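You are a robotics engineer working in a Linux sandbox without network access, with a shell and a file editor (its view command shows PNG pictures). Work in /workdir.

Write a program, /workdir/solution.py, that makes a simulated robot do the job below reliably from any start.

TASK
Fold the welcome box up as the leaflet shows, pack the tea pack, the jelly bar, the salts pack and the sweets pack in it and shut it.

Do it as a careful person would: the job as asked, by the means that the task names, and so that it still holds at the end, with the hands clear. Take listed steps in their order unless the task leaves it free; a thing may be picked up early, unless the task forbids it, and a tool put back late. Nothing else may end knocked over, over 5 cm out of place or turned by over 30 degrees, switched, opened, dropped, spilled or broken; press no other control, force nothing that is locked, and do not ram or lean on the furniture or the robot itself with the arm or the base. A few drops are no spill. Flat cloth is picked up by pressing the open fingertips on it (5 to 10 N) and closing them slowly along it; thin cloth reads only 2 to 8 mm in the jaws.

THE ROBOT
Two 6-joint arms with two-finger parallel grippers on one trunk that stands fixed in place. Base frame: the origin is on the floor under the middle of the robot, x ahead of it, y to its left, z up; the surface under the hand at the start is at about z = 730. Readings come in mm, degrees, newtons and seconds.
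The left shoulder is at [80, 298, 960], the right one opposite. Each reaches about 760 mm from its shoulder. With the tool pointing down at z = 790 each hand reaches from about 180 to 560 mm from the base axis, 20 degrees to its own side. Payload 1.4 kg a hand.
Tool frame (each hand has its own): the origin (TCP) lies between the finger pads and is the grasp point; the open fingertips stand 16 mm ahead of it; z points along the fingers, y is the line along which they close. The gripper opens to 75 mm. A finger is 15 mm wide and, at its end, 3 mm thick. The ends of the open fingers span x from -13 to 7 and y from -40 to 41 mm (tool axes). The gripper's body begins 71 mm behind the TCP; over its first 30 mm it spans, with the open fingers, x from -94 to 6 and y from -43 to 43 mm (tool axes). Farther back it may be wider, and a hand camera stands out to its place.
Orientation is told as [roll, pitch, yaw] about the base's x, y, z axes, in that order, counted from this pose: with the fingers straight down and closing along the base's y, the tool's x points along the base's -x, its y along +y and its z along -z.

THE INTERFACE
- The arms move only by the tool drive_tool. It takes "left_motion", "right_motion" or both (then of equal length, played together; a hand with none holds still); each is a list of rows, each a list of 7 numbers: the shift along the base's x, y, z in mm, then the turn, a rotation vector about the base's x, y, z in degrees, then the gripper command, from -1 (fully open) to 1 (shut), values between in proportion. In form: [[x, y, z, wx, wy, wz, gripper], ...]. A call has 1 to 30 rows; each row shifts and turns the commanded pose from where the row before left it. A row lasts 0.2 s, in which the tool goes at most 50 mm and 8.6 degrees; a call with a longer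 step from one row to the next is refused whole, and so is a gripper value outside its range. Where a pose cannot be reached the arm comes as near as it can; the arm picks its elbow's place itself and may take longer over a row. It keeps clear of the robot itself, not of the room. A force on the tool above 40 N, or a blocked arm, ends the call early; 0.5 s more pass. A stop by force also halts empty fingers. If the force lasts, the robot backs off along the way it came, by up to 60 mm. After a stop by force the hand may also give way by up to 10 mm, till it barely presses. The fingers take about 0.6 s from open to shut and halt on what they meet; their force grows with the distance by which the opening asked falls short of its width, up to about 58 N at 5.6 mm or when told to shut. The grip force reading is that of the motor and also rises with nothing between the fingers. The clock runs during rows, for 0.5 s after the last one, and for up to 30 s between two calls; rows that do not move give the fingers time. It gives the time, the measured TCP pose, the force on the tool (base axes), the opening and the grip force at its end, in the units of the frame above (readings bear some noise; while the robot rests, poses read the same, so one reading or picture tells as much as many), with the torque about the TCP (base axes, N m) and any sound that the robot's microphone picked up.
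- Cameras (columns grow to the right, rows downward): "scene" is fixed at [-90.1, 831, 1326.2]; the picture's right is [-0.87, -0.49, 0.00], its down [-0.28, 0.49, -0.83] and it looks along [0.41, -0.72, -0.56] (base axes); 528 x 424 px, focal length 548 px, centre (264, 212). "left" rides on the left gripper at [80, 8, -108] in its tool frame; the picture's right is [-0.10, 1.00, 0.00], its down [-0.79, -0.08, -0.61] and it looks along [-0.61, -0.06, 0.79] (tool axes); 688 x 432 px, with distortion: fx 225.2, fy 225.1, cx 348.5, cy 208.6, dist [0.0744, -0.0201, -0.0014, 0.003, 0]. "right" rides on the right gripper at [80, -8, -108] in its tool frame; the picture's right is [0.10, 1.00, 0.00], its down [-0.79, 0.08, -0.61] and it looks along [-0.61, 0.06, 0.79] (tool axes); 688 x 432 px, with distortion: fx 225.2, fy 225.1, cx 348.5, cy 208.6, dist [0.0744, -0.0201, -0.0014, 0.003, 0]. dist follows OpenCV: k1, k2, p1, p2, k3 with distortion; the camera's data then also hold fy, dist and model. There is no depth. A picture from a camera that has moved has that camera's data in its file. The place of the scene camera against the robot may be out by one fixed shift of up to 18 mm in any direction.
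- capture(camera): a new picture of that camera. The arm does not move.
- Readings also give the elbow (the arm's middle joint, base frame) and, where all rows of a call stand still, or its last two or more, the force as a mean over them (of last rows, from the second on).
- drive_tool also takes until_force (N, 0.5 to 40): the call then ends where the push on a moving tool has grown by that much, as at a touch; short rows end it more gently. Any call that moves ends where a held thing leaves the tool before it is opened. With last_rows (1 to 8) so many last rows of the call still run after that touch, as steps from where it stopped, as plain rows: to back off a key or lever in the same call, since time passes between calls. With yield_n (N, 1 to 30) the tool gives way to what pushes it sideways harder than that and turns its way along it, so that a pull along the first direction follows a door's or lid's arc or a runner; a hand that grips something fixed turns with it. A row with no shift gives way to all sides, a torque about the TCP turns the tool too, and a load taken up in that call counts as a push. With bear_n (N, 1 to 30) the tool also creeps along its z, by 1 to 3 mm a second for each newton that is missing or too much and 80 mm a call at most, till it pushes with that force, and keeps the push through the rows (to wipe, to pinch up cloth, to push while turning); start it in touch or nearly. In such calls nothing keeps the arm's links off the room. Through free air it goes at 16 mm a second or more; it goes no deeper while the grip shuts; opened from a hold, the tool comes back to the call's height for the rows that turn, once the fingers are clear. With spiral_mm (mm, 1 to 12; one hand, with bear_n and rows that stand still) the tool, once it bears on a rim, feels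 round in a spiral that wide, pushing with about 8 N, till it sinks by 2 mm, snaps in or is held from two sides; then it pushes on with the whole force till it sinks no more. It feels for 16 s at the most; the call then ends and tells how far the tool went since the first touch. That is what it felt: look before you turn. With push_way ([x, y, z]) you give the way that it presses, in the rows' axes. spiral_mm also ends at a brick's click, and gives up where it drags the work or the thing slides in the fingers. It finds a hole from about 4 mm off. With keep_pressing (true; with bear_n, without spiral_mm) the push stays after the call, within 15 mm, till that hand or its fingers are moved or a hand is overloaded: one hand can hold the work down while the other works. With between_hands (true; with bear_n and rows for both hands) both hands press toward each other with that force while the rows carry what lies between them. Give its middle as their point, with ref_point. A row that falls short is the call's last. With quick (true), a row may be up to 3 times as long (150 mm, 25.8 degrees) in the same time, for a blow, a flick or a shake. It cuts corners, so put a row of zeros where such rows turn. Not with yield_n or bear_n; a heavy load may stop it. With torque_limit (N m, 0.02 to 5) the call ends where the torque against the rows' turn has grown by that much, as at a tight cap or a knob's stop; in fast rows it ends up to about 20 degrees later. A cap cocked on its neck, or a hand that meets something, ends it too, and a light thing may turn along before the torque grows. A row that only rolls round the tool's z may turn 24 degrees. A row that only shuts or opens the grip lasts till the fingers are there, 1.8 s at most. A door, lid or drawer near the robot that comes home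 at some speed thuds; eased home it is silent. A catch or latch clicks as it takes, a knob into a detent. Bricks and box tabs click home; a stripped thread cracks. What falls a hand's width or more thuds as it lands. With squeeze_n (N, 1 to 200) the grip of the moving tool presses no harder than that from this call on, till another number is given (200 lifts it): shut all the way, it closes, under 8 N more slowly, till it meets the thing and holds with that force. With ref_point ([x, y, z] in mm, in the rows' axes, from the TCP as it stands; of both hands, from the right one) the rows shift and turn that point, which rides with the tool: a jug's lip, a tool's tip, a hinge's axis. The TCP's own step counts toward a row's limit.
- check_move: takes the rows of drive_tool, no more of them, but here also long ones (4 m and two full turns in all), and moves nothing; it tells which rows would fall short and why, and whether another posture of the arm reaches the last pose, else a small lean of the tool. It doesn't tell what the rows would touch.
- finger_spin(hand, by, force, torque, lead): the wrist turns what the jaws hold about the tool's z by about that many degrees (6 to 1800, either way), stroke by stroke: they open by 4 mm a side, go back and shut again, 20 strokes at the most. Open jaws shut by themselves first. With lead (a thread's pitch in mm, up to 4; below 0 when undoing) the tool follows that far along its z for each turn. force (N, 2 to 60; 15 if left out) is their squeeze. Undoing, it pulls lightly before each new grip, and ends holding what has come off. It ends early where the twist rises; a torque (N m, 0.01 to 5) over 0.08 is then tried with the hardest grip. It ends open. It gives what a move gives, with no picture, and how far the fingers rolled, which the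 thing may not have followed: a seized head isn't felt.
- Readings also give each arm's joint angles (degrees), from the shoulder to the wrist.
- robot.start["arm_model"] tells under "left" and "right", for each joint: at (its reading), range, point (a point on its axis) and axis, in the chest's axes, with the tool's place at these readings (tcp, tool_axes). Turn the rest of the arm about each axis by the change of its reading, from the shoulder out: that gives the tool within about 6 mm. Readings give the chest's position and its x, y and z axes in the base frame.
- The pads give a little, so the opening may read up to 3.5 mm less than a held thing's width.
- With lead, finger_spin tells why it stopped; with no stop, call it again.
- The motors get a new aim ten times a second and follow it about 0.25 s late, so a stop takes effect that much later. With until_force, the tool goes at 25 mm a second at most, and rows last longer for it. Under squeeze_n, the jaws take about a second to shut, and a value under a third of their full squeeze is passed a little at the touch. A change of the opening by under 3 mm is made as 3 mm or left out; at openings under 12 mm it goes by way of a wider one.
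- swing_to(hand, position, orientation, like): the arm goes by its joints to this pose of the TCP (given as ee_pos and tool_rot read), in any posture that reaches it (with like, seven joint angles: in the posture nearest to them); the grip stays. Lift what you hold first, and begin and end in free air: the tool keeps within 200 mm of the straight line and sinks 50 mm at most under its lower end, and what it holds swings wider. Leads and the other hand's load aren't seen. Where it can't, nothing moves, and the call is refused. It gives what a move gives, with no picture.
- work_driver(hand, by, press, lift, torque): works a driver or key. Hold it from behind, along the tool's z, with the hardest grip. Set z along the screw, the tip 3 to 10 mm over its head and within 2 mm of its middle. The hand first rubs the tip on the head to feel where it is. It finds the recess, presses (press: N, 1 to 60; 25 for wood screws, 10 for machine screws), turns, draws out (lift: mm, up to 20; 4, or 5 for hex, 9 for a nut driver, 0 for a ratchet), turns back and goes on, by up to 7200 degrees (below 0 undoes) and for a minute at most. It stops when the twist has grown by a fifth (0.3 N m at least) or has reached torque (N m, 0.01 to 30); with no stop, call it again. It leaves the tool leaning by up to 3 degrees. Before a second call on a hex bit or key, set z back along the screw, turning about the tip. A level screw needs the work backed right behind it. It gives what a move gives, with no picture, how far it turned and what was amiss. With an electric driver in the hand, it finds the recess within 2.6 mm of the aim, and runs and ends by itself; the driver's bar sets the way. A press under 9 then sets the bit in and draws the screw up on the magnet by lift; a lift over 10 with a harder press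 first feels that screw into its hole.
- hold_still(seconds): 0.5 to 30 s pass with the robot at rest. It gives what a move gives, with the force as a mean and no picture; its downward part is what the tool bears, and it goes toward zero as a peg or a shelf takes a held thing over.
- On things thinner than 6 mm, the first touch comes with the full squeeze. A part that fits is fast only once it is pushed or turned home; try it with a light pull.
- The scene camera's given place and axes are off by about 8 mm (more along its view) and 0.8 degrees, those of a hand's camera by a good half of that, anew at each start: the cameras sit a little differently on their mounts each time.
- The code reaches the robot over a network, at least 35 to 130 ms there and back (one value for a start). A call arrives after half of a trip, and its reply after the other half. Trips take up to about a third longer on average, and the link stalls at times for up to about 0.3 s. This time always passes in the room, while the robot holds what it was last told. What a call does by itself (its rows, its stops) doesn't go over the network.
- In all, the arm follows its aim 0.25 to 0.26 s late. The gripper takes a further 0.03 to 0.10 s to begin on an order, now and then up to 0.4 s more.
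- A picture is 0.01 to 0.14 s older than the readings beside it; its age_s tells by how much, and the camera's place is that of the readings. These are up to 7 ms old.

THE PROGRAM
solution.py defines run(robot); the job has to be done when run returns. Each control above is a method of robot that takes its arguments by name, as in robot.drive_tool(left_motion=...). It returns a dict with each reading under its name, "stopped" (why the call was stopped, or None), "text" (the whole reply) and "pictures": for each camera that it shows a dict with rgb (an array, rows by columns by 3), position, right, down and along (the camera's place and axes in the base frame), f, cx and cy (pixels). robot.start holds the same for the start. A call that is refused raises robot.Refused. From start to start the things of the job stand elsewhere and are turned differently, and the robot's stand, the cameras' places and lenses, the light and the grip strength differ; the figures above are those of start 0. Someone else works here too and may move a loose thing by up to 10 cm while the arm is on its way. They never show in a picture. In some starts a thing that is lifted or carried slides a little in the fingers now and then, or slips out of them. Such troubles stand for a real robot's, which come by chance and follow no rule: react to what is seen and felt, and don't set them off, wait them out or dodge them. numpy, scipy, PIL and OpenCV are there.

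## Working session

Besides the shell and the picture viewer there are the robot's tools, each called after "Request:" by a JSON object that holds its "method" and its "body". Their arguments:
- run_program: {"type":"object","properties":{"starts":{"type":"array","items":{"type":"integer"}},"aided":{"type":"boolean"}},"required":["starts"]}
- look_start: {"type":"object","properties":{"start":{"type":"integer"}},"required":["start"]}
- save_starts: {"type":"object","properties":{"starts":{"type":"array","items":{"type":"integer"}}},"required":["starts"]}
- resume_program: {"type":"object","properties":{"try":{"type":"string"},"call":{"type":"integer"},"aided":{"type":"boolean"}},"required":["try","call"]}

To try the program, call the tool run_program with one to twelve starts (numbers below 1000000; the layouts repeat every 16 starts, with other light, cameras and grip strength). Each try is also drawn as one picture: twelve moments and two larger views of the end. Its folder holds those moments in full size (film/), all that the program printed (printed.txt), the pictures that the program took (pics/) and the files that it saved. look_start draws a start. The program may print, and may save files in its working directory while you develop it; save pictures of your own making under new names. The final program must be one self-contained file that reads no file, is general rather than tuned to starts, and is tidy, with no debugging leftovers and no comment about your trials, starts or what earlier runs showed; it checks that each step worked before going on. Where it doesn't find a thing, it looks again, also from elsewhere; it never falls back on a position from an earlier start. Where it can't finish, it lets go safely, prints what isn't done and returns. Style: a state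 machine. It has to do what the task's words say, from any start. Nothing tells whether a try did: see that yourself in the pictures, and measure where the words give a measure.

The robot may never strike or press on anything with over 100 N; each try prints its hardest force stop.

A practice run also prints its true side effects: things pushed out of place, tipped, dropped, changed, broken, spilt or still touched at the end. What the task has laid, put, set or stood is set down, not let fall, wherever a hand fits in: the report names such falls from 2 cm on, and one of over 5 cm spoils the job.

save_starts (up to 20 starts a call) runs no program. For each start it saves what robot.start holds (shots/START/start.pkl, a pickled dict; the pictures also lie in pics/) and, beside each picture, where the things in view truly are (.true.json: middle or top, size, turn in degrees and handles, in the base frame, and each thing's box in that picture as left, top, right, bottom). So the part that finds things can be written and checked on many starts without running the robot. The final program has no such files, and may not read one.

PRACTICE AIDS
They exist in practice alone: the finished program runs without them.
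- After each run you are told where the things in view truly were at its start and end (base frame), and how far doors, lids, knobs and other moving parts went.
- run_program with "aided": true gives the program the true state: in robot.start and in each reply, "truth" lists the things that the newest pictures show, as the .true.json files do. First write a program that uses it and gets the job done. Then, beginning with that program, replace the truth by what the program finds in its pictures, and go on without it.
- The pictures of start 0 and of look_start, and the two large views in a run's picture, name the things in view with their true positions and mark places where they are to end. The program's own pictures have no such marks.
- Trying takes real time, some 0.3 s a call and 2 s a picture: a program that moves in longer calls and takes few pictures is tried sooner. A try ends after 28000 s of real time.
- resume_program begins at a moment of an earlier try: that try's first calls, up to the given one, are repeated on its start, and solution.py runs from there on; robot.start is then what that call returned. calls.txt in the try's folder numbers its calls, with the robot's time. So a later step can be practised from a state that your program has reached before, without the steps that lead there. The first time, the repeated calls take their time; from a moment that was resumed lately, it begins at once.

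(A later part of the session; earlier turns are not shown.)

```bash
cd /workdir; cat src/c_vision.py src/d_motion.py
```

```text
# ----------------------------------------------------------------------------- pictures

GREY, BROWN = vec(1.04, 1, 0.915), vec(1.13, 1, 0.75)


class Picture:
    """A picture with its lens and the place where its camera is believed to be."""

    def __init__(self, data, balance=None):
        self.raw = data["rgb"].astype(np.float32)
        self.rgb = self.raw * (first_balance(self.raw) if balance is None else balance).astype(np.float32)
        self.height, self.breadth = self.rgb.shape[:2]
        self.focus = vec(data["f"], data.get("fy", data["f"]))
        self.centre = vec(data["cx"], data["cy"])
        self.lens = np.array(data.get("dist", [0.0] * 5), float)
        axes = Rotation.from_matrix(np.array([data["right"], data["down"], data["along"]]).T).as_matrix()
        self.given = np.array(data["position"], float), axes
        self.eye, self.axes = self.given
        self.card = cardness(self.rgb)

    def project(self, points):
        local = (points - self.eye) @ self.axes
        depth = np.maximum(local[..., 2], 1e-3)
        x, y = local[..., 0] / depth, local[..., 1] / depth
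        k1, k2, p1, p2, k3 = self.lens
        r2 = np.minimum(x * x + y * y, 4.0)
        gain = 1 + r2 * (k1 + r2 * (k2 + r2 * k3))
        bent = x * gain + 2 * p1 * x * y + p2 * (r2 + 2 * x * x), y * gain + p1 * (r2 + 2 * y * y) + 2 * p2 * x * y
        return np.stack(bent, axis=-1) * self.focus + self.centre

    def rays(self, pixels):
        matrix = np.array([[self.focus[0], 0, self.centre[0]], [0, self.focus[1], self.centre[1]], [0, 0, 1]])
        flat = cv2.undistortPoints(np.asarray(pixels, np.float64).reshape(-1, 1, 2), matrix, self.lens)[:, 0]
        return np.c_[flat, np.ones(len(flat))] @ self.axes.T

    def shows(self, points, margin=4):
        pixels = self.project(points)
        inside = (pixels > margin) & (pixels < vec(self.breadth, self.height) - margin)
        return inside.all(axis=-1) & (((points - self.eye) @ self.axes)[..., 2] > 20)

    def slopes(self, points):
        """Pixels per mm of a shift of each point along x, y and z."""
        return np.stack([self.project(points + 0.5 * d) - self.project(points - 0.5 * d) for d in (X, Y, Z)], axis=-1)


def sample(image, pixels):
    return ndimage.map_coordinates(image, [pixels[..., 1], pixels[..., 0]], order=1, mode="nearest")


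def ramp(value, low, high):
    return np.clip((value - low) / (high - low), 0, 1)


def first_balance(rgb):
    """Channel gains that take out the colour cast, judged by the dim, nearly grey pixels."""
    top, bottom = rgb.max(axis=-1), rgb.min(axis=-1)
    grey = rgb[(top > 40) & (top < 110) & (bottom > 0.68 * top)]
    gains = GREY / grey.mean(axis=0) if len(grey) > 500 else np.ones(3)
    return gains / gains[1]


def cardness(rgb):
    """From 0 to 1: how much each pixel looks like brown card, in light or shade."""
    red, green, blue = np.moveaxis(cv2.GaussianBlur(rgb, (0, 0), 0.8), -1, 0)
    warm = (red - blue) / (red + 25)
    hue = (green - blue) / np.maximum(red - blue, 1)
    return ramp(warm, 0.14, 0.22) * ramp(warm, 0.66, 0.56) * ramp(hue, 0.3, 0.42) * ramp(hue, 1.0, 0.88)


# ----------------------------------------------------------------------------- what is believed

OFFSET, SAG, PLAY, MOUNT = slice(0, 6), slice(6, 12), slice(12, 18), slice(18, 24)
ARM_PART = {LEFT: slice(0, 24), RIGHT: slice(24, 48)}
PLACE, ANGLES = slice(48, 52), slice(52, 52 + len(CREASES))
PLAY_SPREAD = 0.4


class Belief:
    """Kalman filter over the errors of both arms and their cameras, the carton's place and its folds."""

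    def __init__(self, arms, table):
        self.arms = arms
        arm = [2.5] * 5 + [4.0] + [0.01, 0.2, 0.3, 0.6, 0.6, 0.3] + [PLAY_SPREAD] * 6 + [4.0] * 3 + [0.5] * 3
        self.cov = np.diag(np.r_[arm, arm, 30, 30, 2, 10, [0.1] * len(CREASES)] ** 2)
        self.state = np.zeros(len(self.cov))
        self.state[PLACE][2] = table + CARD / 2
        self.seen_at = {side: arms[side].joints for side in SIDES}

    # -- the carton

    @property
    def place(self):
        return self.state[PLACE]

    @property
    def frames(self):
        return fold(self.place, self.state[ANGLES])

    def angle(self, name):
        return self.state[ANGLES][CREASES.index(name)]

    def spread(self, name):
        index = ANGLES.start + CREASES.index(name)
        return np.sqrt(self.cov[index, index])

    def reset(self, index, value, spread):
        self.state[index] = value
        self.cov[index, :] = self.cov[:, index] = 0
        self.cov[index, index] = spread ** 2

    def expect(self, name, angle, spread):
        self.reset(ANGLES.start + CREASES.index(name), angle, spread)

    def expect_place(self, x, y, yaw, shift, twist):
        for index, value, spread in ((0, x, shift), (1, y, shift), (3, yaw, twist)):
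            self.reset(PLACE.start + index, value, spread)

    def loosen(self, shift, twist):
        for index, spread in ((0, shift), (1, shift), (3, twist)):
            self.cov[PLACE.start + index, PLACE.start + index] += spread ** 2

    # -- the arms

    def joint_error(self, side, joints):
        part = self.state[ARM_PART[side]]
        kept = np.exp(-np.abs(joints - self.seen_at[side]) / 8)
        return part[OFFSET] + part[SAG] * self.arms[side].sag_levers(joints) + part[PLAY] * kept

    def true_pose(self, side):
        arm = self.arms[side]
        return arm.chain(arm.joints + self.joint_error(side, arm.joints))[:2]

    def forget_play(self, side):
        """The play of a joint is a new one after it has moved."""
        joints = self.arms[side].joints
        kept = np.ones(len(self.state))
        kept[ARM_PART[side]][PLAY] = np.exp(-np.abs(joints - self.seen_at[side]) / 8) * 0.9
        self.state *= kept
        self.cov = self.cov * np.outer(kept, kept) + np.diag((1 - kept ** 2) * PLAY_SPREAD ** 2)
        self.seen_at[side] = joints

    def aim(self, side, picture):
        """Put the picture's camera where it truly is."""
        arm, mount = self.arms[side], self.state[ARM_PART[side]][MOUNT]
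        (tcp, frame), (true_tcp, true_frame) = arm.chain(arm.joints)[:2], self.true_pose(side)
        picture.eye = true_tcp + true_frame @ (frame.T @ (picture.given[0] - tcp) + mount[:3])
        picture.axes = true_frame @ turn(mount[3:]) @ frame.T @ picture.given[1]

    def camera_jacobian(self, side, picture, points, pulls, riding=False):
        """Change of pulls . point with the state, as the camera sees it; riding points move with the tool."""
        arm, jac = self.arms[side], np.zeros((len(points), len(self.state)))
        _, frame, axes, pivots = arm.chain(arm.joints + self.joint_error(side, arm.joints))
        part = jac[:, ARM_PART[side]]
        if not riding:
            swing = -np.radians(np.einsum("nji,ni->nj", np.cross(axes, points[:, None] - pivots), pulls))
            part[:, OFFSET] = part[:, PLAY] = swing
            part[:, SAG] = swing * arm.sag_levers(arm.joints)
        part[:, MOUNT] = -np.c_[pulls @ frame, np.radians(np.cross(points - picture.eye, pulls) @ frame)]
        return jac

    def carton_jacobian(self, frames, panels, points, pulls):
        jac = np.zeros((len(points), len(self.state)))
        jac[:, PLACE] = np.c_[pulls, np.radians(np.cross(points - self.place[:3], pulls)[:, 2])]
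        for index, name in enumerate(CREASES):
            axis, pivot = crease_line(frames, name)
            jac[:, ANGLES.start + index] = np.radians(np.cross(points - pivot, pulls) @ axis) * MOVED_BY[panels, index]
        return jac

    def correct(self, prior, jac, misses, weights):
        """One Gauss-Newton step; returns the covariance that goes with it."""
        cov = np.linalg.inv(np.linalg.inv(self.cov) + (jac.T * weights) @ jac)
        self.state = prior + cov @ (jac.T * weights) @ (misses + jac @ (self.state - prior))
        return (cov + cov.T) / 2

    # -- measuring

    def visible_edges(self, picture, frames):
        """The edge samples that show against something other than card."""
        axes = np.array([frame[0] for frame in frames.values()])[EDGE_PANEL]
        origins = np.array([frame[1] for frame in frames.values()])[EDGE_PANEL]
        points = np.einsum("nij,nj->ni", axes, EDGE_POINT) + origins
        normals = np.einsum("nij,nj->ni", axes, EDGE_NORMAL)
        along = np.cross(axes[:, :, 2], normals)
        outward = np.cross(along, points - picture.eye)
        outward *= (np.sign(np.sum(outward * normals, axis=1)) / np.linalg.norm(outward, axis=1))[:, None]
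        points = points + axes[:, :, 2] * (np.sign(np.sum(outward * axes[:, :, 2], axis=1)) * CARD / 2)[:, None]
        beside = np.minimum(*(first_hit(frames, picture.eye, points + d * outward, EDGE_PANEL) for d in (0.3, 2.5)))
        free = np.where(EDGE_SLOT, beside > 0.98, np.isinf(beside)) & picture.shows(points)
        return EDGE_PANEL[free], points[free], along[free], outward[free]

    def find_edges(self, picture, points, along, outward, reach):
        """Search across each edge for where the card ends."""
        pixels, slopes = picture.project(points), picture.slopes(points)
        tangent = np.einsum("nij,nj->ni", slopes, along)
        across = np.c_[-tangent[:, 1], tangent[:, 0]] / np.linalg.norm(tangent, axis=1)[:, None]
        pulls = np.einsum("ni,nij->nj", across, slopes)
        sense = np.sign(np.sum(pulls * outward, axis=1))[:, None]
        across, pulls = across * sense, pulls * sense
        reach = reach(pulls)[:, None]
        steps = np.arange(-np.ceil(reach.max()) - 3, np.ceil(reach.max()) + 3.01, 0.5)
        spots = pixels[:, None] + across[:, None] * steps[:, None]
        red, card, steps = sample(picture.rgb[..., 0], spots), sample(picture.card, spots), steps[6:-6]
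        drop = np.abs(red[:, 4:-8] - red[:, 8:-4]) * (card[:, :-12] > 0.5) * (card[:, 12:] < 0.5)
        drop *= np.abs(steps) <= reach
        best = np.argmax(drop * np.exp(-(steps / reach) ** 2), axis=1)
        peak = drop[np.arange(len(best)), best]
        near = np.maximum(drop - 0.6 * peak[:, None], 0) * (np.abs(steps - steps[best][:, None]) < 2.1)
        return (near @ steps) / (near.sum(axis=1) + 1e-9), peak > 10, pulls, reach[:, 0]

    def fit(self, side, picture):
        """Fit the carton's outline to the picture; returns how many edge points agree, and of how many."""
        self.forget_play(side)
        prior, cov, agree = self.state.copy(), self.cov, np.zeros(0, bool)
        for share in (2.5, 1.6, 0.9, 0.5, 0.25, 0.1, 0.0):
            self.aim(side, picture)
            frames = self.frames
            panels, points, along, outward = self.visible_edges(picture, frames)
            clear = ~self.behind_hands(picture, points)
            panels, points, along, outward = panels[clear], points[clear], along[clear], outward[clear]
            if len(points) < 10:
                break

            def jacobian(pulls):
                return (self.camera_jacobian(side, picture, points, pulls)
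                        + self.carton_jacobian(frames, panels, points, pulls))

            def reach(pulls):
                jac = jacobian(pulls)
                return np.clip(share * np.sqrt(np.sum(jac @ self.cov * jac, axis=1)), 2.5, 40)

            misses, found, pulls, reaches = self.find_edges(picture, points, along, outward, reach)
            jac, start = jacobian(pulls), self.state.copy()
            for _ in range(4):
                left = misses - jac @ (self.state - start)
                weights = found / (1 + (left / (reaches / 4)) ** 2) / 1.5 ** 2
                cov = self.correct(prior, jac, left, weights)
            agree = found & (np.abs(left) < 1.5)
        self.cov = cov
        self.aim(side, picture)
        return int(agree.sum()), len(agree)

    def behind_hands(self, picture, points):
        """Which points the fingers or the hands' bodies may hide."""
        hidden = np.zeros(len(points), bool)
        rays = points - picture.eye
        lengths = np.linalg.norm(rays, axis=1)
        for side in SIDES:
            tcp, frame = self.true_pose(side)
            half = self.arms[side].width / 2
            balls = [(-3 - 0.45 * d, s * (half + 2 + 0.16 * d), 15 - d, 5 + 0.33 * d)
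                     for s in SIDES for d in (0, 5, 11, 18, 27, 38, 52, 68)]
            balls += [(-35, y, -85, 48) for y in (-25, 25)] + [(-44, 0, z, 45) for z in (-130, -170, -210)]
            balls = np.array(balls + [(80, 0, -108, 35)] * int(np.linalg.norm(tcp - picture.eye) > 170))
            centres = tcp + balls[:, :3] @ frame.T - picture.eye
            depth = np.clip(rays @ centres.T / lengths[:, None], 0, lengths[:, None])
            gap = np.sum(centres ** 2, axis=1) - 2 * depth * (rays @ centres.T) / lengths[:, None] + depth ** 2
            hidden |= (gap < balls[:, 3] ** 2).any(axis=1)
        return hidden

    def fit_fingertips(self, side, picture):
        """Where the fingertips show against card, they tell how the camera sits on the hand."""
        tcp, frame = self.true_pose(side)
        for finger in SIDES:
            point = tcp + frame @ (SEEN_TIP + finger * (self.arms[side].width / 2 + 1.0) * Y)
            self.aim(side, picture)
            pixel, found = picture.project(point), find_fingertip(picture, picture.project(point))
            if found is not None:
                jac = self.camera_jacobian(side, picture, np.array([point] * 2), picture.slopes(point), riding=True)
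                if (found - pixel) @ np.linalg.solve(jac @ self.cov @ jac.T + np.eye(2), found - pixel) < 12:
                    self.cov = self.correct(self.state.copy(), jac, found - pixel, np.ones(2))


def find_fingertip(picture, pixel, size=24, zoom=4):
    """The top of the dark point that reaches into a window of card from below."""
    left, top = np.round(pixel).astype(int) - size
    window = np.s_[top:top + 2 * size, left:left + 2 * size]
    red = cv2.resize(picture.rgb[window][..., 0], None, fx=zoom, fy=zoom, interpolation=cv2.INTER_CUBIC)
    labels, _ = ndimage.label(red < (np.percentile(red, 3) + np.median(red)) / 2)
    bottom = labels[-1][labels[-1] > 0]
    if not len(bottom):
        return None
    rows, columns = np.nonzero(labels == np.bincount(bottom).argmax())
    found = (vec(columns[rows < rows.min() + 1.5 * zoom].mean(), rows.min()) + 0.5) / zoom - 0.5 + (left, top)
    around = found + 6 * np.array([(-1.2, 0.6), (-1, 0), (-0.7, -0.7), (0, -1), (0.7, -0.7), (1, 0), (1.2, 0.6)])
    return found if rows.min() > 2 * zoom and sample(picture.card, around).min() > 0.5 else None


# ----------------------------------------------------------------------------- moving

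MIRROR = np.diag([1.0, -1.0, 1.0])
ROW_TIME, CALL_ROWS = 0.2, 30


class Goal:
    """Where a point of the tool (its anchor) truly is to be, and the force that it is to press with there."""

    def __init__(self, point, frame, width, anchor=TIP, push=(0, 0, 0)):
        self.point, self.frame, self.width = np.array(point, float), frame, width
        self.anchor, self.push = np.array(anchor, float), np.array(push, float)

    @property
    def tcp(self):
        return self.point - self.frame @ self.anchor

    def shifted(self, by=(0, 0, 0), width=None, push=(0, 0, 0)):
        return Goal(self.point + by, self.frame, self.width if width is None else width, self.anchor, push)


class Hands:
    """Moves the arms to goals and keeps the belief up to date."""

    def __init__(self, robot):
        self.robot = robot
        self.arms = {side: Arm(side, robot.start) for side in SIDES}
        self.belief = Belief(self.arms, table=730.0)
        self.balance = {}
        self.goal = {side: self.here(side) for side in SIDES}

    def here(self, side, anchor=TIP):
        tcp, frame = self.belief.true_pose(side)
        return Goal(tcp + frame @ anchor, frame, self.arms[side].told_width, anchor)

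    def at(self, side, point, frame, width, finger=0, push=(0, 0, 0), anchor=TIP):
        """A goal in the carton's frame (z from the table), given for the left hand and mirrored for the right."""
        place, flip = self.belief.place, np.eye(3) if side == LEFT else MIRROR
        axes = turn(place[3] * Z) @ flip
        return Goal(place[:3] + axes @ point - CARD / 2 * Z, axes @ frame @ flip, width,
                    flip @ (anchor + finger * width / 2 * Y), axes @ push)

    def local(self, side, point):
        """The inverse of at, for a point."""
        place = self.belief.place
        return (point - place[:3] + CARD / 2 * Z) @ turn(place[3] * Z) * vec(1, side, 1)

    def plan(self, side, goals):
        """The poses that the arm has to be told for these goals, and the worst miss among them."""
        arm, poses, worst = self.arms[side], [], 0.0
        joints = arm.joints
        for goal in goals:
            true, miss = arm.solve(goal.tcp, goal.frame, joints)
            joints = true - self.belief.joint_error(side, true - self.belief.joint_error(side, true))
            _, _, axes, pivots = arm.chain(true)
            told = joints + np.cross(axes, goal.point - pivots) @ goal.push / STIFFNESS
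            worst = max(worst, miss + 3 * np.abs(told - np.clip(told, *arm.limits.T)).max())
            poses.append((*arm.chain(told)[:2], goal.width))
        return poses, worst

    def reaches(self, side, *goals):
        return self.plan(side, goals)[1] < 1

    def move(self, paths, speed=180.0, spin=42.0, rest=0, persist=3, **options):
        """Play paths = {side: goal or goals}; paths of equal length keep in step. False if it was cut short."""
        paths = {side: path if isinstance(path, list) else [path] for side, path in paths.items()}
        legs = {}
        for side, path in paths.items():
            poses, arm = self.plan(side, path)[0], self.arms[side]
            legs[side] = [(b[0] - a[0], turn_vector(b[1] @ a[1].T), a[2], b[2])
                          for a, b in zip([(*arm.told, arm.told_width)] + poses, poses)]
        counts = {side: [int(np.ceil(max(np.linalg.norm(leg[0]) / speed, np.linalg.norm(leg[1]) / spin,
                                         abs(leg[3] - leg[2]) / 125, 0.01) / ROW_TIME)) for leg in legs[side]]
                  for side in paths}
        if len({len(path) for path in paths.values()}) == 1:
            counts = dict.fromkeys(paths, np.max(list(counts.values()), axis=0))
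        rows = {side: [[*(shift / count), *(rotation / count), 1 - 2 * np.clip(width / OPEN, 0, 1)]
                       for (shift, rotation, first, last), count in zip(legs[side], counts[side])
                       for width in np.linspace(first, last, count + 1)[1:]] for side in paths}
        length = max(map(len, rows.values())) + rest
        for side in paths:
            rows[side] += [[0.0] * 6 + rows[side][-1][6:]] * (length - len(rows[side]))
            self.goal[side] = paths[side][-1]
        for first in range(0, length, CALL_ROWS):
            if self.drive({side: rows[side][first:first + CALL_ROWS] for side in paths}, options):
                continue
            self.press_again([side for side in SIDES if side not in paths])
            if not (self.let_slip and persist):
                return False
            row = first + int(re.search(r"row (\d+)", self.let_slip).group(1))
            left = {side: path[min(np.searchsorted(np.cumsum(counts[side]), row), len(path) - 1):]
                    for side, path in paths.items()}
            return self.move(left, speed, spin, rest, persist - 1, **options)
        return True

    def press_again(self, sides):
        """A stop takes the push off a hand that holds the carton down."""
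        for side in sides:
            goal = self.goal[side]
            if self.was_stopped and np.linalg.norm(goal.push) > 1:
                self.move({side: goal}, speed=100, persist=0)

    def drive(self, rows, options):
        """One call of drive_tool; False if it was stopped or fell short."""
        motions = {NAME[side] + "_motion": np.array(rows[side], float).tolist() for side in rows}
        reply = self.note(self.robot.drive_tool(**motions, **options))
        self.was_stopped = bool(reply["stopped"])
        self.let_slip = reply["stopped"] if "left the tool" in (reply["stopped"] or "") else None
        short = [side for side in rows if NAME[side] + " hand out of reach" in reply["text"]]
        for side, arm in self.arms.items():
            for row in rows.get(side, []):
                arm.told = arm.told[0] + row[:3], turn(row[3:6]) @ arm.told[1]
                arm.told_width = (1 - row[6]) * OPEN / 2
            if self.was_stopped:
                arm.told = arm.pose
        for side in rows:
            if side in short or self.was_stopped and not self.let_slip:
                self.regain(side)
        return not (short or self.was_stopped)

    def note(self, reply):
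        for arm in self.arms.values():
            arm.read(reply)
        self.reply = reply
        return reply

    def regain(self, side):
        """After a stop the commanded pose is unknown: come free, and give the arm its pose anew."""
        arm = self.arms[side]
        row = [*(-12 * arm.pose[1][:, 2]), 0, 0, 0, 1 - 2 * arm.told_width / OPEN]
        self.note(self.robot.drive_tool(**{arm.name + "_motion": np.array([row] * 2).tolist()}))
        arm.told = arm.pose
        try:
            self.note(self.robot.swing_to(hand=arm.name, position=self.reply[arm.name + "_ee_pos"],
                                          orientation=self.reply[arm.name + "_tool_rot"],
                                          like=self.reply[arm.name + "_joint angles"]))
        except self.robot.Refused:
            pass
        self.goal[side] = self.here(side)

    def miss(self, side):
        """Where the anchor of the latest goal truly is, from that goal."""
        return self.here(side, self.goal[side].anchor).point - self.goal[side].point

    def settle(self, side, tolerance=1.5):
        """Make up for what friction in the joints has left of the way."""
        goal, extra = self.goal[side], np.zeros(3)
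        for _ in range(2):
            miss = self.miss(side)
            if np.linalg.norm(miss) < tolerance:
                break
            extra -= miss
            self.move({side: goal.shifted(extra)})
            self.goal[side] = goal

    def picture(self, side):
        data = self.robot.capture(camera=NAME[side])["pictures"][NAME[side]]
        picture = Picture(data, self.balance.get(side))
        self.belief.aim(side, picture)
        return picture

    def look(self, side):
        """Take a picture and learn from it where the hand and the carton are."""
        picture = self.picture(side)
        picture.agree, picture.total = self.belief.fit(side, picture)
        if self.arms[side].width > 40 and picture.agree > 40:
            self.belief.fit_fingertips(side, picture)
        if side not in self.balance and picture.agree > 100:
            floor = np.array([(x, y, 0) for x in range(-45, 46, 10) for y in range(-75, 76, 10)])
            floor = floor @ turn(self.belief.place[3] * Z).T + self.belief.place[:3]
            pixels = picture.project(floor[picture.shows(floor) & ~self.belief.behind_hands(picture, floor)])
            if len(pixels) > 30:
                gains = BROWN / np.median([sample(picture.raw[..., k], pixels) for k in range(3)], axis=1)
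                self.balance[side] = gains / gains[1]
        return picture
```

```bash
cd /workdir; cat w/lib.py w/aid.py; sed -n '1,36p;86,118p' w/steps2.py; grep -n '^def' w/steps.py w/steps2.py w/steps3.py | awk -F: '{printf "%s:%s:%s | ", $1,$2,$3}' | sed 's/w\/steps//g' | cut -c1-3500
```

```text
import glob,os,sys,pickle,time
import numpy as np
np.set_printoptions(precision=1,suppress=True,linewidth=170)
def load(g,d='/workdir/src'):
    for f in sorted(glob.glob(d+'/[a-z]_*.py')): exec(compile(open(f).read(),f,'exec'),g)
load(globals())
def overlay(b,pic,name=None,zoom=1,allp=False):
    im=cv2.resize(np.clip(pic.rgb,0,255).astype(np.uint8),None,fx=zoom,fy=zoom,interpolation=cv2.INTER_CUBIC)
    pa,pts,al,ou=b.visible_edges(pic,b.frames); hid=b.behind_hands(pic,pts)
    for p,h in zip(pic.project(pts),hid): cv2.circle(im,tuple(np.round((p+.5)*zoom-.5).astype(int)),0 if zoom==1 else 1,(255,0,0) if h else (0,255,255),-1)
    if name: cv2.putText(im,name,(4,14),0,0.5,(255,255,0))
    return im
def sheet(ims,cols,f='/workdir/w/t.png',sc=1):
    ims=[cv2.resize(i,None,fx=sc,fy=sc,interpolation=cv2.INTER_AREA) for i in ims]
    ims=ims+[0*ims[0]]*(-len(ims)%cols)
    cv2.imwrite(f,np.vstack([np.hstack(ims[i:i+cols]) for i in range(0,len(ims),cols)])[...,::-1])
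"""dev wrapper: logging, truth, checkpoints"""
import sys; sys.path.insert(0,'/workdir/w')
from lib import *
import builtins,re,traceback
def short(n):
    w=n.replace('welcome box ','').split(); return ''.join(x[0] for x in w).upper() if len(w)>1 or w[0]!='lid' else 'LID'
class Spy:
    def __init__(s,robot):
        s.r=robot; s.start=robot.start; s.Refused=robot.Refused; s.n=0; s.T={}; s.now=[]; s.t=0; s.note(robot.start)
    def note(s,r):
        s.t=r.get('time_s',s.t)
        if r.get('truth'):
            s.now=r['truth']
            for t in r['truth']: s.T[t['name']]=t
    def __getattr__(s,k):
        f=getattr(s.r,k)
        def g(**kw):
            r=f(**kw); s.n+=1; s.note(r); s.last=r; return r
        return g
    def ang(s):
        b=s.T.get('welcome box')
        if not b: return ''
        return f"B{fm(np.array(b['centre'])-(0,0,731))}{b['yaw']+90:.0f}"+(f"/{b['tilt']}" if b['tilt'] else '')+' '+' '.join(f"{short(t['name'])}={t['now']:.0f}" for t in s.now if 'now' in t and abs(t['now'])>0.5)
def cname(n):
    return {'front':'FW','back':'BW','lid':'LID','tuck':'TF'}[n] if isinstance(n,str) else 'LR'[n[1]<0]+{'front ear':'FE','back ear':'BE','wing':'LW','outer':'OW','top':'WT','inner':'IW'}[n[0]]
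_drive,_look,_picture=Hands.drive,Hands.look,Hands.picture
VERB=[1]; STRICT=[1]
def fm(v): return '('+' '.join(f'{round(x)}' for x in v)+')'
_regain=Hands.regain
def regain(s,side):
    r=s.reply
    if 'regained' not in r: print(' !! ',r['stopped'] or '',' '.join(l[l.find('row'):][:110] for l in r['text'].split('\n') if 'out of reach' in l),'off',[round(np.linalg.norm(a.told[0]-a.pose[0])) for a in s.arms.values()])
    if STRICT[0]:
        print('  at stop',[(fm(s.local(h,s.here(h,s.goal[h].anchor).point)),fm(s.arms[h].force)) for h in SIDES],s.robot.ang())
        s.note(s.robot.hold_still(seconds=1)); print('  after',[fm(s.arms[h].force) for h in SIDES]); raise Trouble('stop')
    _regain(s,side); s.reply['regained']=1
Hands.regain=regain
def drive(s,rows,opt):
    ok=_drive(s,rows,opt); r=s.reply
    snd=[l[:150] for l in r['text'].split('\n') if l.strip() and not l.startswith(('left','right','chest','time')) or re.search('sound|heard|click|thud|microph',l)]+[k for k in r if not re.match('left|right|chest|time|stopped|text|truth|pictures|regained',k)]
    if s.let_slip: print(' ! slip',s.let_slip[:18])
    if VERB[0] or not ok or snd:
        print(s.robot.n,' | '.join(f"{NAME[h][0]}{fm(s.local(h,s.here(h,s.goal[h].anchor).point))} e{fm(s.miss(h))} F{fm(s.arms[h].force)}"+(f" w{s.arms[h].width:.1f}" if 0.5<s.arms[h].width<74 else '') for h in rows),*[f'[{NAME[h][0]}F{fm(s.arms[h].force)}]' for h in SIDES if h not in rows and np.abs(s.arms[h].force).max()>4],s.robot.ang(),*snd)
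    return ok
def picture(s,side):
    p=_picture(s,side); n=s.robot.n
    pickle.dump(dict(side=side,state=dump(s),truth=s.robot.now,data={k:v for k,v in s.robot.last['pictures'][NAME[side]].items()}),open(f'p{n:03d}.pkl','wb'))
    return p
def look(s,side):
    p0=s.here(side).point; p=_look(s,side); b=s.belief
    cv2.imwrite(f'o{s.robot.n:03d}.jpg',overlay(b,p,f'{s.robot.n} {NAME[side]}')[...,::-1])
    if VERB[0]: print(s.robot.n,' look',NAME[side][0],f'{p.agree}/{p.total}','d',fm(s.here(side).point-p0),'P',fm(b.place),' '.join(f'{cname(n)}~{b.angle(n):.0f}' for n in CREASES if abs(b.angle(n))>1.5),'|',s.robot.ang())
    return p
Hands.drive,Hands.look,Hands.picture=drive,look,picture
def dump(s):
    return pickle.dumps({k:v for k,v in s.__dict__.items() if k!='robot'})
def undump(cls,robot,blob):
    s=cls.__new__(cls); s.__dict__.update(pickle.loads(blob)); s.robot=robot; return s
def mark(s,name):
    pickle.dump(dict(state=dump(s),n=s.robot.n,t=s.robot.t,T=s.robot.T),open(f'mark_{name}.pkl','wb')); print('MARK',name,'call',s.robot.n,'t',s.robot.t)
def resume(cls,robot,run,name):
    m=pickle.load(open(glob.glob(f'/workdir/runs/{run}*/mark_{name}.pkl')[0],'rb')); robot.n=m['n']; robot.T={**m['T'],**robot.T}
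    print('resumed',run,name,m['t'],robot.t); return undump(cls,robot,m['state'])
def truth_angles(s,spread=1):
    k={cname(n):n for n in CREASES}
    for t in s.robot.now:
        if 'now' in t: s.belief.expect(k[short(t['name'])],t['now'],spread)
def truth_place(s,shift=6,twist=2):
    b=s.robot.T['welcome box']; s.belief.expect_place(*b['centre'][:2],b['yaw']+90,shift,twist)
def main(f):
    def run(robot):
        o=open('out.txt','w',buffering=1); p=builtins.print
        builtins.print=lambda *a,**k: p(*a,**{**k,'file':o})
        try: f(Spy(robot),int(re.findall(r'start(\d+)',os.getcwd())[-1]))
        except Trouble as e: print('Trouble',e,[f'{f.name}:{f.lineno}' for f in traceback.extract_tb(e.__traceback__)][1:-3])
        except Exception: print(traceback.format_exc())
        builtins.print=p
    return run
def calib(H):
    v=VERB[0]; VERB[0]=0; truth_place(H,10,3)
    for P,R in(((0,130,150),attitude(0,0)),((0,100,70),attitude(-90,0,0,15)),((0,95,50),attitude(0,25,0,20))):
        H.move({s:H.at(s,P,R,75) for s in SIDES})
        for s in SIDES: H.look(s)
    VERB[0]=v
def T(H,*names):
    d={short(t['name']):t['now'] for t in H.robot.now if 'now' in t}; return [d.get(n) for n in names]

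def hold(H,o,p,R,F=22,f=(0,0)):
    H.move({o:[H.at(o,(*p,15),R,0),H.at(o,(*p,0),R,0)]}); H.move({o:H.at(o,(*p,1.6),R,0,push=(*f,-F))},speed=100)
    print('  off',round(np.linalg.norm(H.arms[o].told[0]-H.arms[o].pose[0])))
def unhold(H,o,z=40):
    g=H.goal[o]; H.move({o:[g.shifted(),g.shifted((0,0,z))]},speed=100)
def tlook(H,s): truth_angles(H); H.look(s)
def both(f): return {s:f(s) for s in SIDES}
def resume_pic(robot,run,n):
    m=pickle.load(open(glob.glob(f'/workdir/runs/{run}*/p{n:03d}.pkl')[0],'rb')); robot.n=n
    robot.T={**{t['name']:t for t in m['truth']},**robot.T}; return undump(Hands,robot,m['state'])
from aid import *
from steps import pos,holder,press,edge_h,BACK,wait,relocate,shift_pack,drag
MID=vec(-1,0,14.5)
def hull(w):
    P=[(x,s*(w/2+t),z) for s in(1,-1) for x,t,z in((6.5,3,14.5),(-8.5,3,14.5),(6.5,22,-60),(-55,22,-60))]
    P+=[(x,y,z) for x in(6,-94) for y in(-43,43) for z in(-71,-101)]
    P+=[(80+x,y,-108+z) for x in(-15,15) for y in(-26,26) for z in(-15,15)]
    P+=[(-44+45*cosd(a),45*sind(a),z) for a in range(0,360,45) for z in(-150,-210)]
    return np.array(P)
def low(g):
    z=(g.tcp+hull(g.width)@g.frame.T)[:,2]-730; return [round(z[a:b].min()) for a,b in((0,8),(8,16),(16,24),(24,40))]
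def feas(H,s,goals):
    poses,w=H.plan(s,goals); arm=H.arms[s]; rows=[]
    for a,b in zip([(*arm.told,0)]+poses,poses): rows.append([*(b[0]-a[0]),*turn_vector(b[1]@a[1].T),-1])
    try: t=H.robot.check_move(**{NAME[s]+'_motion':np.array(rows).tolist()})['text']
    except H.robot.Refused as e: t=str(e)
    return f'w{w:.0f} '+t[:420].replace('\n',' ')
def park(H,s,w=60): H.move({s:H.at(s,(-10,215,130),attitude(0,10,0,10),w)})
def catch(H,s,name,p,C,w=60):
    p=vec(*p,0)
    def G(an,inw,z,y,pt,lam,C=0,D=0,w=w,al=0):
        return H.at(s,p+X*(al+(15 if an is BACK else 0))-Y*inw+z*Z,attitude(y,pt,0,lam),w,1,push=-C*Y-D*Z,anchor=an)
    H.move({s:G(BACK,-10,30,-10,-6,5)}); tlook(H,s)
    H.move({s:[G(BACK,-10,0,-10,-6,5),G(BACK,-10,0,-10,-6,5,0,2),G(BACK,-2,0,-10,-6,5,0,2),G(BACK,0,0,-10,-6,5,C,2),G(BACK,0,3,-10,-6,5,C),G(BACK,0,8,-10,10,5,C),G(BACK,0,10,-10,25,5,C)]},speed=60); h=edge_h(H,name)
    H.move({s:[G(BACK,0,10,4,25,5,C),G(TIP,0,0,4,25,8,C,1.5)]},speed=60); print('catch',name,f'{h:.1f} {edge_h(H,name):.1f}')
    return G
def on_ear(H,s,end,a,e,beta,c,u,v,w=0,back=0,f=0,finger=0):
    r=vec(end*cosd(a),0,sind(a)); n=vec(-end*sind(a),0,cosd(a)); eh=Y*cosd(e)+n*sind(e)
    z=-(cosd(beta)*eh+sind(beta)*r); x=c*(sind(beta)*eh-cosd(beta)*r)
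    return H.at(s,vec(56*end,90.5,.8)+u*r+v*eh-back*z,np.array([x,np.cross(z,x),z]).T,w,finger,push=-f*Z,anchor=MID)
def carry(H,to,n):
    """yields k/n while moving the believed place to (x,y,yaw)"""
    p0=H.belief.place.copy()
    for k in range(1,n+1):
        if to is not None: H.belief.place[:]=p0+(vec(to[0],to[1],p0[2],to[2])-p0)*k/n
        yield k/n
def fork(H,s,end,b1,e=33,u=30,v=17):
    o=-s; name=cname(('back ear' if end>0 else 'front ear',s)); b0=0 if end>0 else 25
    G=catch(H,s,name,(78 if end>0 else -91,140.5),5)
    H.move({s:[G(TIP,3,0,0,15,30,3,1.5),G(TIP,15,0,0,5+b0/3,90-e,2,1.5),G(TIP,27,1,0,b0,90-e,1,1)]},speed=70)
    def A(a,w=0,finger=0,t=0):
        g=on_ear(H,s,end,a,e,np.interp(a,[0,42],[b0,b1]),end,u,v,w,0,0,finger)
        g.push=H.at(s,Z,np.eye(3),0,push=t*vec(-end*sind(a),0,cosd(a))).push; return g
    H.move({s:[A(0,w,finger=end) for w in(45,30,15,4)]},speed=25,rest=1)
    H.move({s:[A(a,4,t=.5+a/13) for a in(10,20,30,42)]},speed=60,rest=2)
    H.move({s:[A(42,0,t=3.5),A(42,0)]},speed=60)
    g=H.goal[o]; H.move({o:[g.shifted(),g.shifted((0,0,70))]},speed=120); park(H,o)
def roll_over(H,s,end,a0,e0,a1,to,to2,beta=44,u=30,v=17,hold=4):
    A=lambda a,w=0,back=0,f=0,e=-3: on_ear(H,s,end,a,e,beta,1,u,v,w,back,f)
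    for k in carry(H,to,3): H.move({s:A(a0+(100-a0)*k,f=1.5*k,e=np.interp(k,[0,.7],[e0,-4]))},speed=80,spin=30)
    print(feas(H,s,[A(a,f=3) for a in range(110,161,10)]))
    for aa in np.array_split(np.linspace(100,a1,5)[1:],2): H.move({s:[A(a,f=np.interp(a,[90,150],[1,3])) for a in aa]},speed=80,spin=30)
    wait(H,hold); print('peak',H.robot.ang())
    H.move({s:[A(a) for a in np.linspace(a1,100,4)]},spin=35)
    H.move({s:[A(100+(a1*.54-100)*k) for k in carry(H,to2,2)]},speed=80,spin=30)
    H.move({s:[A(a1*.54,30),A(a1*.54,30,60)]}); relocate(H,s); print('rest',H.robot.ang())
def back_wall(H,s):
    fork(H,s,1,44); roll_over(H,s,1,42,33,152,(395,0,18),(385,0,15))
def front_wall(H,s):
    e,u,v,top=33,30,17,86
    fork(H,s,-1,37); A=lambda a,w=0,back=0,f=0: on_ear(H,s,-1,a,e,37,-1,u,v,w,back,f)
    H.move({s:[A(42+(top-42)*k,f=1.5*k) for k in carry(H,(385,0,0),3)]},speed=70,spin=30); wait(H,3); print('peak',H.robot.ang())
    H.move({s:[A(top+(48-top)*k) for k in carry(H,(405,0,0),3)]},spin=30)
    H.move({s:[A(48,30),A(48,30,50)]}); relocate(H,s); print('rest',H.robot.ang()); mark(H,'f1')
    A=lambda w,back=0: on_ear(H,s,-1,58,12,44,1,30,17,w,back)
    print(feas(H,s,[A(50,70),A(50)]))
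    H.move({s:A(50,70)}); tlook(H,s)
    H.move({s:A(50)},speed=80); H.move({s:[A(w) for w in(30,15,0)]},rest=1)
    roll_over(H,s,-1,58,12,152,(370,0,-12),(380,0,0))
.py:3:def pos(H,s) | .py:4:def holder(H,o,p,R,F=20,f=(0,0),look=True) | .py:8:def pry(H,s,name,p,front,C,L,zs,lam2=14,w=60) | .py:21:def press(H,s,direction,tol=1.0,n=4) | .py:29:def shift_pack(H,s,name,to) | .py:35:def drag(H,x,y,yaw,F=4,spot=(-10,110)) | .py:46:def back_lift(H,s) | .py:54:def back_sweep(H,s,a0,a1,r=119) | .py:62:def edge_h(H,name) | .py:68:def trial(H,s,name,p,front,stages,w=60) | .py:82:def catch(H,s,name,p,front,C,w=60) | .py:92:def back_lift(H,s) | .py:100:def front_lift(H,s) | .py:105:def front_sweep(H,s,a0,a1,r=44,y=66) | .py:112:def drag(H,x,y,yaw,F=4,spot=(-10,110),R=attitude(0,5,0,8)) | .py:124:def back_lift(H,s,lam=59) | .py:132:def back_sweep(H,s,a0,a1,r=119,wait=0) | .py:141:def wait(H,t) | .py:142:def back_sweep(H,s,a0,a1,r=105) | .py:149:def back_over(H,s,a0,a1,r=46) | .py:157:def relocate(H,*sides) | .py:160:def over(H,s,end,a0,a1,beta=40,u=30,y=104,e=-4,step=12,hold=3) | 2.py:4:def hull(w) | 2.py:10:def low(g) | 2.py:12:def feas(H,s,goals) | 2.py:18:def park(H,s,w=60) | 2.py:19:def catch(H,s,name,p,C,w=60) | 2.py:27:def on_ear(H,s,end,a,e,beta,c,u,v,w=0,back=0,f=0,finger=0) | 2.py:31:def carry(H,to,n) | 2.py:37:def lift(H,s,end,to,beta=35,top=86,e=33,u=28,v=17) | 2.py:49:def over(H,s,end,a0,a1,to,beta=40,u=26,v=-5,hold=4) | 2.py:60:def lift(H,s,end,to,top=86,e=33,u=28,v=17) | 2.py:74:def over(H,s,end,a0,a1,to,to2,beta=44,u=31,v=23,hold=4) | 2.py:86:def fork(H,s,end,b1,e=33,u=30,v=17) | 2.py:97:def roll_over(H,s,end,a0,e0,a1,to,to2,beta=44,u=30,v=17,hold=4) | 2.py:106:def back_wall(H,s) | 2.py:108:def front_wall(H,s) | 2.py:119:def release(H,o) | 2.py:121:def hold_in(H,o,p=(-15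,28),F=15,f=(0,0)) | 2.py:124:def ear(H,s,end,top=145,u=17,rad=40,hold=2) | 2.py:136:def raise_side(H,s,x=-15,r=48) | 2.py:144:def roll_side(H,s,x=-15) | 2.py:161:def chain_point(a,phi,r,off=1.0) | 2.py:164:def roll_side(H,s,x=-15,a0=49,r=40) | 2.py:181:def prefold(H,s,x=-15,r=17,top=132) | 2.py:194:def roll_side(H,s,x=-15,a0=30,r=42) | 2.py:210:def chain_pt(a,t,i,r,off=1.0) | 2.py:213:def roll_side(H,s,x=-15,a0=45,r=45) | 2.py:231:def nudge(H,s,end,top=94) | 2.py:239:def raise_side(H,s,x=-15,r=48) | 2.py:246:def roll_side(H,s,x=-15,a0=36,r=45) | 2.py:265:def hold_in(H,o,p=(-15,28),F=15,f=(0,0),out=8) | 2.py:268:def brace(H,o,y=93) | 2.py:274:def ear(H,s,end,top=146,u=26,rad=38,hold=2) | 2.py:286:def ear(H,s,end,top=146,u=27,rad=38,hold=2) | 2.py:298:def drag(H,x,y,yaw,F=4,spot=(-10,125),R=attitude(0,25,0,8)) | 2.py:313:def side_park(H,s,z=90) | 2.py:314:def nudge_back(H,s,top=97) | 2.py:321:def straddle(H,o,y=28,F=15,out=0) | 2.py:325:def straddle(H,o,y=28,F=15,out=0,x=-4,down=True) | 2.py:331:def roll_side(H,s,x=-15,a0=36) | 2.py:350:def roll_side(H,s,x=0,a0=36) | 2.py:370:def clamp_goal(H,o,w,z,f=0,y=90.5) | 2.py:371:def clamp_down(H,o) | 2.py:374:def pull_back(H,s,top=93) | 2.py:381:def push_front(H,s,y=54,F=12,x=-2) | 2.py:388:def roll_side(H,s,x=-15,a0=36) | 2.py:403:def clamp_down(H,o,first=True) | 2.py:407:def clamp_goal(H,o,w,z,f=0,y=90.5) | 2.py:408:def pull_back(H,s,top=93) | 2.py:415:def push_front(H,s,y=60,F=15,x=-2) | 2.py:425:def pull_back(H,s,top=95) | 2.py:432:def push_front(H,s,y=60,F=15,x=-2,to=54.5) | 2.py:442:def raise_side(H,s,x=-15,r=48,top=85) | 2.py:449:def roll_side(H,s,x=-15,a0=36) | 2.py:464:def clamp_goal(H,o,w,z,f=0,y=90.5) | 2.py:465:def clamp_down(H,o,first=True) | 2.py:469:def pull_back(H,s,top=96) | 2.py:476:def roll_side(H,s,x=-15,a0=36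,r=28) | 2.py:492:def roll_side(H,s,x=-15,a0=36,r=28,sq=(15,24
```

```bash
cd /workdir; sed -n '3,7p;21,34p;62,66p;141p;157,159p' w/steps.py; sed -n '210,212p;265,267p;286,313p;325,330p;432,448p;464,475p' w/steps2.py; grep -n '^def' w/steps3.py | cut -d'(' -f1 | tr '\n' ' '
```

```text
def pos(H,s): return H.local(s,H.here(s,H.goal[s].anchor).point)
def holder(H,o,p,R,F=20,f=(0,0),look=True):
    H.move({o:H.at(o,(*p,80),R,0)})
    if look: tlook(H,o)
    H.move({o:[H.at(o,(*p,15),R,0),H.at(o,(*p,0),R,0),H.at(o,(*p,1.6),R,0,push=(*f,-F))]},speed=110)
def press(H,s,direction,tol=1.0,n=4):
    """carry on until the anchor has got to its goal along direction"""
    goal=H.goal[s]; d=H.at(s,Z,np.eye(3),0,push=direction).push; extra=0
    for _ in range(n):
        m=-H.miss(s)@d
        if m<tol: break
        extra+=m; H.move({s:goal.shifted(extra*d,push=goal.push)},speed=60); H.goal[s]=goal
    return extra
def shift_pack(H,s,name,to):
    t=H.robot.T[name]; y=wrap(t['yaw']+s*30,180)-s*30; R=attitude(y); c=vec(*t['centre'][:2],t['centre'][2]-8.5); A=vec(0,0,16); to=vec(*to,730)
    H.move({s:[Goal(c+90*Z,R,70,A),Goal(c+30*Z,R,70,A)]}); H.settle(s)
    H.move({s:[Goal(c+3*Z,R,70,A),Goal(c+3*Z,R,t['size'][1]-4,A)]},rest=2); print(name,H.arms[s].width)
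    w=t['size'][1]-4
    H.move({s:[Goal(c+25*Z,R,w,A),Goal(to+25*Z,R,w,A),Goal(to+3*Z,R,w,A),Goal(to+3*Z,R,60,A),Goal(to+90*Z,R,60,A)]})
def edge_h(H,name):
    if name[1:]=='IW':
        a=T(H,*[name[0]+x for x in("OW","WT","IW")])
        return np.nan if None in a else 57*sind(a[0])+5*sind(a[0]+a[1])+54*sind(sum(a))
    a=T(H,name)[0]
def wait(H,t): H.note(H.robot.hold_still(seconds=t))
def relocate(H,*sides):
    truth_place(H,4,2)
    for s in sides: tlook(H,s)
def chain_pt(a,t,i,r,off=1.0):
    d=lambda t: vec(cosd(t),sind(t))
    return vec(93,.8)+57*d(a)+5*d(a+t)+r*d(a+t+i)+off*d(a+t+i-90)
def hold_in(H,o,p=(-15,28),F=15,f=(0,0),out=8):
    R=attitude(-90,25,0,out); H.move({o:H.at(o,(*p,110),R,0)}); tlook(H,o)
    H.move({o:[H.at(o,(*p,25),R,0)]},speed=130); H.move({o:[H.at(o,(*p,0),R,0),H.at(o,(*p,1.6),R,0,push=(*f,-F))]},speed=80)
def ear(H,s,end,top=146,u=27,rad=38,hold=2):
    a=H.belief.angle('back' if end>0 else 'front'); name=cname(('back ear' if end>0 else 'front ear',s))
    r=vec(end*cosd(a),0,sind(a)); n=vec(-end*sind(a),0,cosd(a))
    def A(e,f=0,up=0,rad=rad):
        eh=Y*cosd(e)+n*sind(e); t=n*cosd(e)-Y*sind(e); p=vec(56*end,90.5,.8)+u*r+rad*eh+up*Z
        if end>0: return H.at(s,p-(3+4*abs(cosd(e)))*t,attitude(0,np.interp(e,[0,90],[28,34]),0,np.interp(e,[20,140],[46,18])),0,push=f*t,anchor=MID)
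        return H.at(s,p-4*t,attitude(-90,np.interp(e,[45,100],[45,40]),np.interp(e,[0,140],[-10,14])),0,push=f*t,anchor=BACK)
    F=lambda e: .3+e/75
    H.move({s:A(-15,0,45,95)}); H.move({s:[A(-20,0,8,70),A(-25,0,4)]},speed=80)
    for ee in np.array_split(np.linspace(0,top,9),2): H.move({s:[A(e,F(e)) for e in ee]},speed=70)
    x=press(H,s,n*cosd(top)-Y*sind(top),1.5,2); wait(H,hold); pk=T(H,name,'FW','BW')
    H.move({s:[A(e) for e in np.linspace(top,top*.45,4)]+[A(top*.45,0,10,55).shifted(s*35*turn(H.belief.place[3]*Z)[:,1]+25*Z)]},speed=100); print('ear',name,'extra',round(x),'peak',pk,'rest',H.robot.ang())
def drag(H,x,y,yaw,F=4,spot=(-10,125),R=attitude(0,25,0,8)):
    b=H.belief
    H.move({s:[H.at(s,(*spot,90),R,0),H.at(s,(*spot,25),R,0)] for s in SIDES}); H.move({s:[H.at(s,(*spot,0),R,0),H.at(s,(*spot,1),R,0,push=-F*Z)] for s in SIDES},speed=80)
    e0={s:H.miss(s) for s in SIDES}
    p0=b.place.copy(); d=vec(x,y,p0[2],yaw)-p0; paths={s:[] for s in SIDES}; st={s:H.goal[s].point for s in SIDES}
    for k in (.33,.66,1):
        b.place[:]=p0+k*d
        for s in SIDES:
            g=H.at(s,(*spot,1),R,0,push=-F*Z); u=g.point-st[s]; g.push=g.push+.45*F*u/max(np.linalg.norm(u),5); paths[s].append(g)
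    H.move(paths,speed=80,rest=1); print('drag miss',[fm(H.miss(s)-e0[s]) for s in SIDES],H.robot.ang())
    g={s:H.goal[s] for s in SIDES}; H.move({s:g[s].shifted(-1.5*(H.miss(s)-e0[s])*(1,1,0),push=g[s].push) for s in SIDES},speed=80,rest=1); H.goal.update(g)
    print('drag miss',[fm(H.miss(s)-e0[s]) for s in SIDES],H.robot.ang())
    e=np.mean([H.miss(s)-e0[s] for s in SIDES],axis=0); b.place[:2]+=e[:2]; b.loosen(6,3)
    H.move({s:[H.at(s,(*spot,1),R,0),H.at(s,(spot[0],spot[1]+30,110),R,60)] for s in SIDES})
    relocate(H,*SIDES)
def side_park(H,s,z=90): H.move({s:H.at(s,(-10,215,z),attitude(0,10,0,10),70)})
def straddle(H,o,y=28,F=15,out=0,x=-4,down=True):
    R=attitude(-90,25,0,out); A=lambda x,z,w,f=0: H.at(o,(x,y,z),R,w,1,push=-f*Z)
    if down:
        H.move({o:A(x-4,110,75)}); tlook(H,o)
        H.move({o:A(x-4,22,75)},speed=110); H.move({o:[A(x,0,75),A(x,1.6,75,F)]},speed=80)
    x=pos(H,o)[0]; H.move({o:[A(x,1.6,w,F) for w in np.linspace(75,x+57,5)[1:]]},speed=20)
def push_front(H,s,y=60,F=15,x=-2,to=54.5):
    R=attitude(-90,22,0,0); A=lambda x,z,w,f=0: H.at(s,(x,y,z),R,w,1,push=(.2*f,0,-f))
    H.move({s:A(x-6,110,75)}); tlook(H,s)
    H.move({s:A(x-6,22,75)},speed=110); H.move({s:[A(x,0,75),A(x,1.6,75,F)]},speed=80)
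    for _ in range(2):
        x=pos(H,s)[0]; w=H.arms[s].width
        if x-w>-to-2: break
        H.move({s:A(x,1.6,x+to,F)},speed=20,rest=2)
    H.move({-s:H.goal[-s]},rest=2,squeeze_n=200); H.move({-s:clamp_goal(H,-s,0,1.6,16)})
    H.move({s:[A(x,1.6,x+to),A(x-4,8,70),A(x-4,110,70)]},speed=120); print('pushed',H.robot.ang())
def raise_side(H,s,x=-15,r=48,top=85):
    G=catch(H,s,cname(('inner',s)),(x,209),4.5,w=70)
    H.move({s:[G(TIP,0,3,0,25,28,3.5),G(TIP,6,5,0,25,54,2)]},speed=70); H.move({s:[G(TIP,45,6,0,25,54,1)]},speed=70)
    def A(a,f=0,out=0):
        t=vec(0,-sind(a),cosd(a)); return H.at(s,vec(x,93+r*cosd(a)+out,r*sind(a))-1.5*t,attitude(0,25,0,np.interp(a,[25,90],[54,30])),70,1,push=f*t)
    H.move({s:[A(a,.5+a/50) for a in np.linspace(15,top,5)]},speed=70,rest=2)
    H.move({s:[A(55),A(35),A(30,0,60)]},speed=110); tlook(H,s); print('rest',H.robot.ang())
def clamp_goal(H,o,w,z,f=0,y=90.5): return H.at(o,(-3,y,z),attitude(0,30),w,push=(.2*f,0,-f))
def clamp_down(H,o,first=True):
    if first: H.move({o:clamp_goal(H,o,50,95,y=95)})
    tlook(H,o)
    H.move({o:[clamp_goal(H,o,34,70,y=95),clamp_goal(H,o,34,18,y=95),clamp_goal(H,o,16,14,y=92)]},speed=80); H.settle(o,1); H.move({o:[clamp_goal(H,o,16,2,y=91),clamp_goal(H,o,16,1.6,12,y=91)]},speed=80)
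def pull_back(H,s,top=96):
    a0=H.belief.angle('back')
    def A(a,up=0): return H.at(s,vec(56+219*cosd(a),35,219*sind(a)+up),attitude(0,np.interp(a,[50,95],[34,18])),0,anchor=vec(6.5,0,-8))
    H.move({s:[H.at(s,(0,130,250),attitude(0,20),0),A(80,45),A(a0-6,50),A(a0-6)]})
    H.move({s:[A(a) for a in np.linspace(a0,top,4)]},speed=130,rest=1); press(H,s,-X,2,1)
    H.move({-s:clamp_goal(H,-s,16,1.6,5)}); H.move({-s:clamp_goal(H,-s,0,1.6,4)},rest=6,squeeze_n=4); H.move({-s:clamp_goal(H,-s,0,1.6,12)})
    H.move({s:[A(84),A(84,50),H.at(s,(-10,120,250),attitude(0,20),75)]}); print('pulled',H.robot.ang())
2:def heard 3:def release 5:def wall_clamp 10:def wall_unclamp 12:def roll_side 33:def reraise 43:def pack_goal 45:def put_pack 57:def lid_frame 61:def wing_roll 70:def wing_flat 79:def wing_roll 92:def wing_flat 102:def lid_axes 105:def tuck_roll 115:def tuck_goal 118:def lid_goal 120:def shut 133:def stop_goal 134:def shut 145:def tuck_goal 148:def stop_goal 149:def shut 162:def shut 183:def lid_goal 185:def shut 
```

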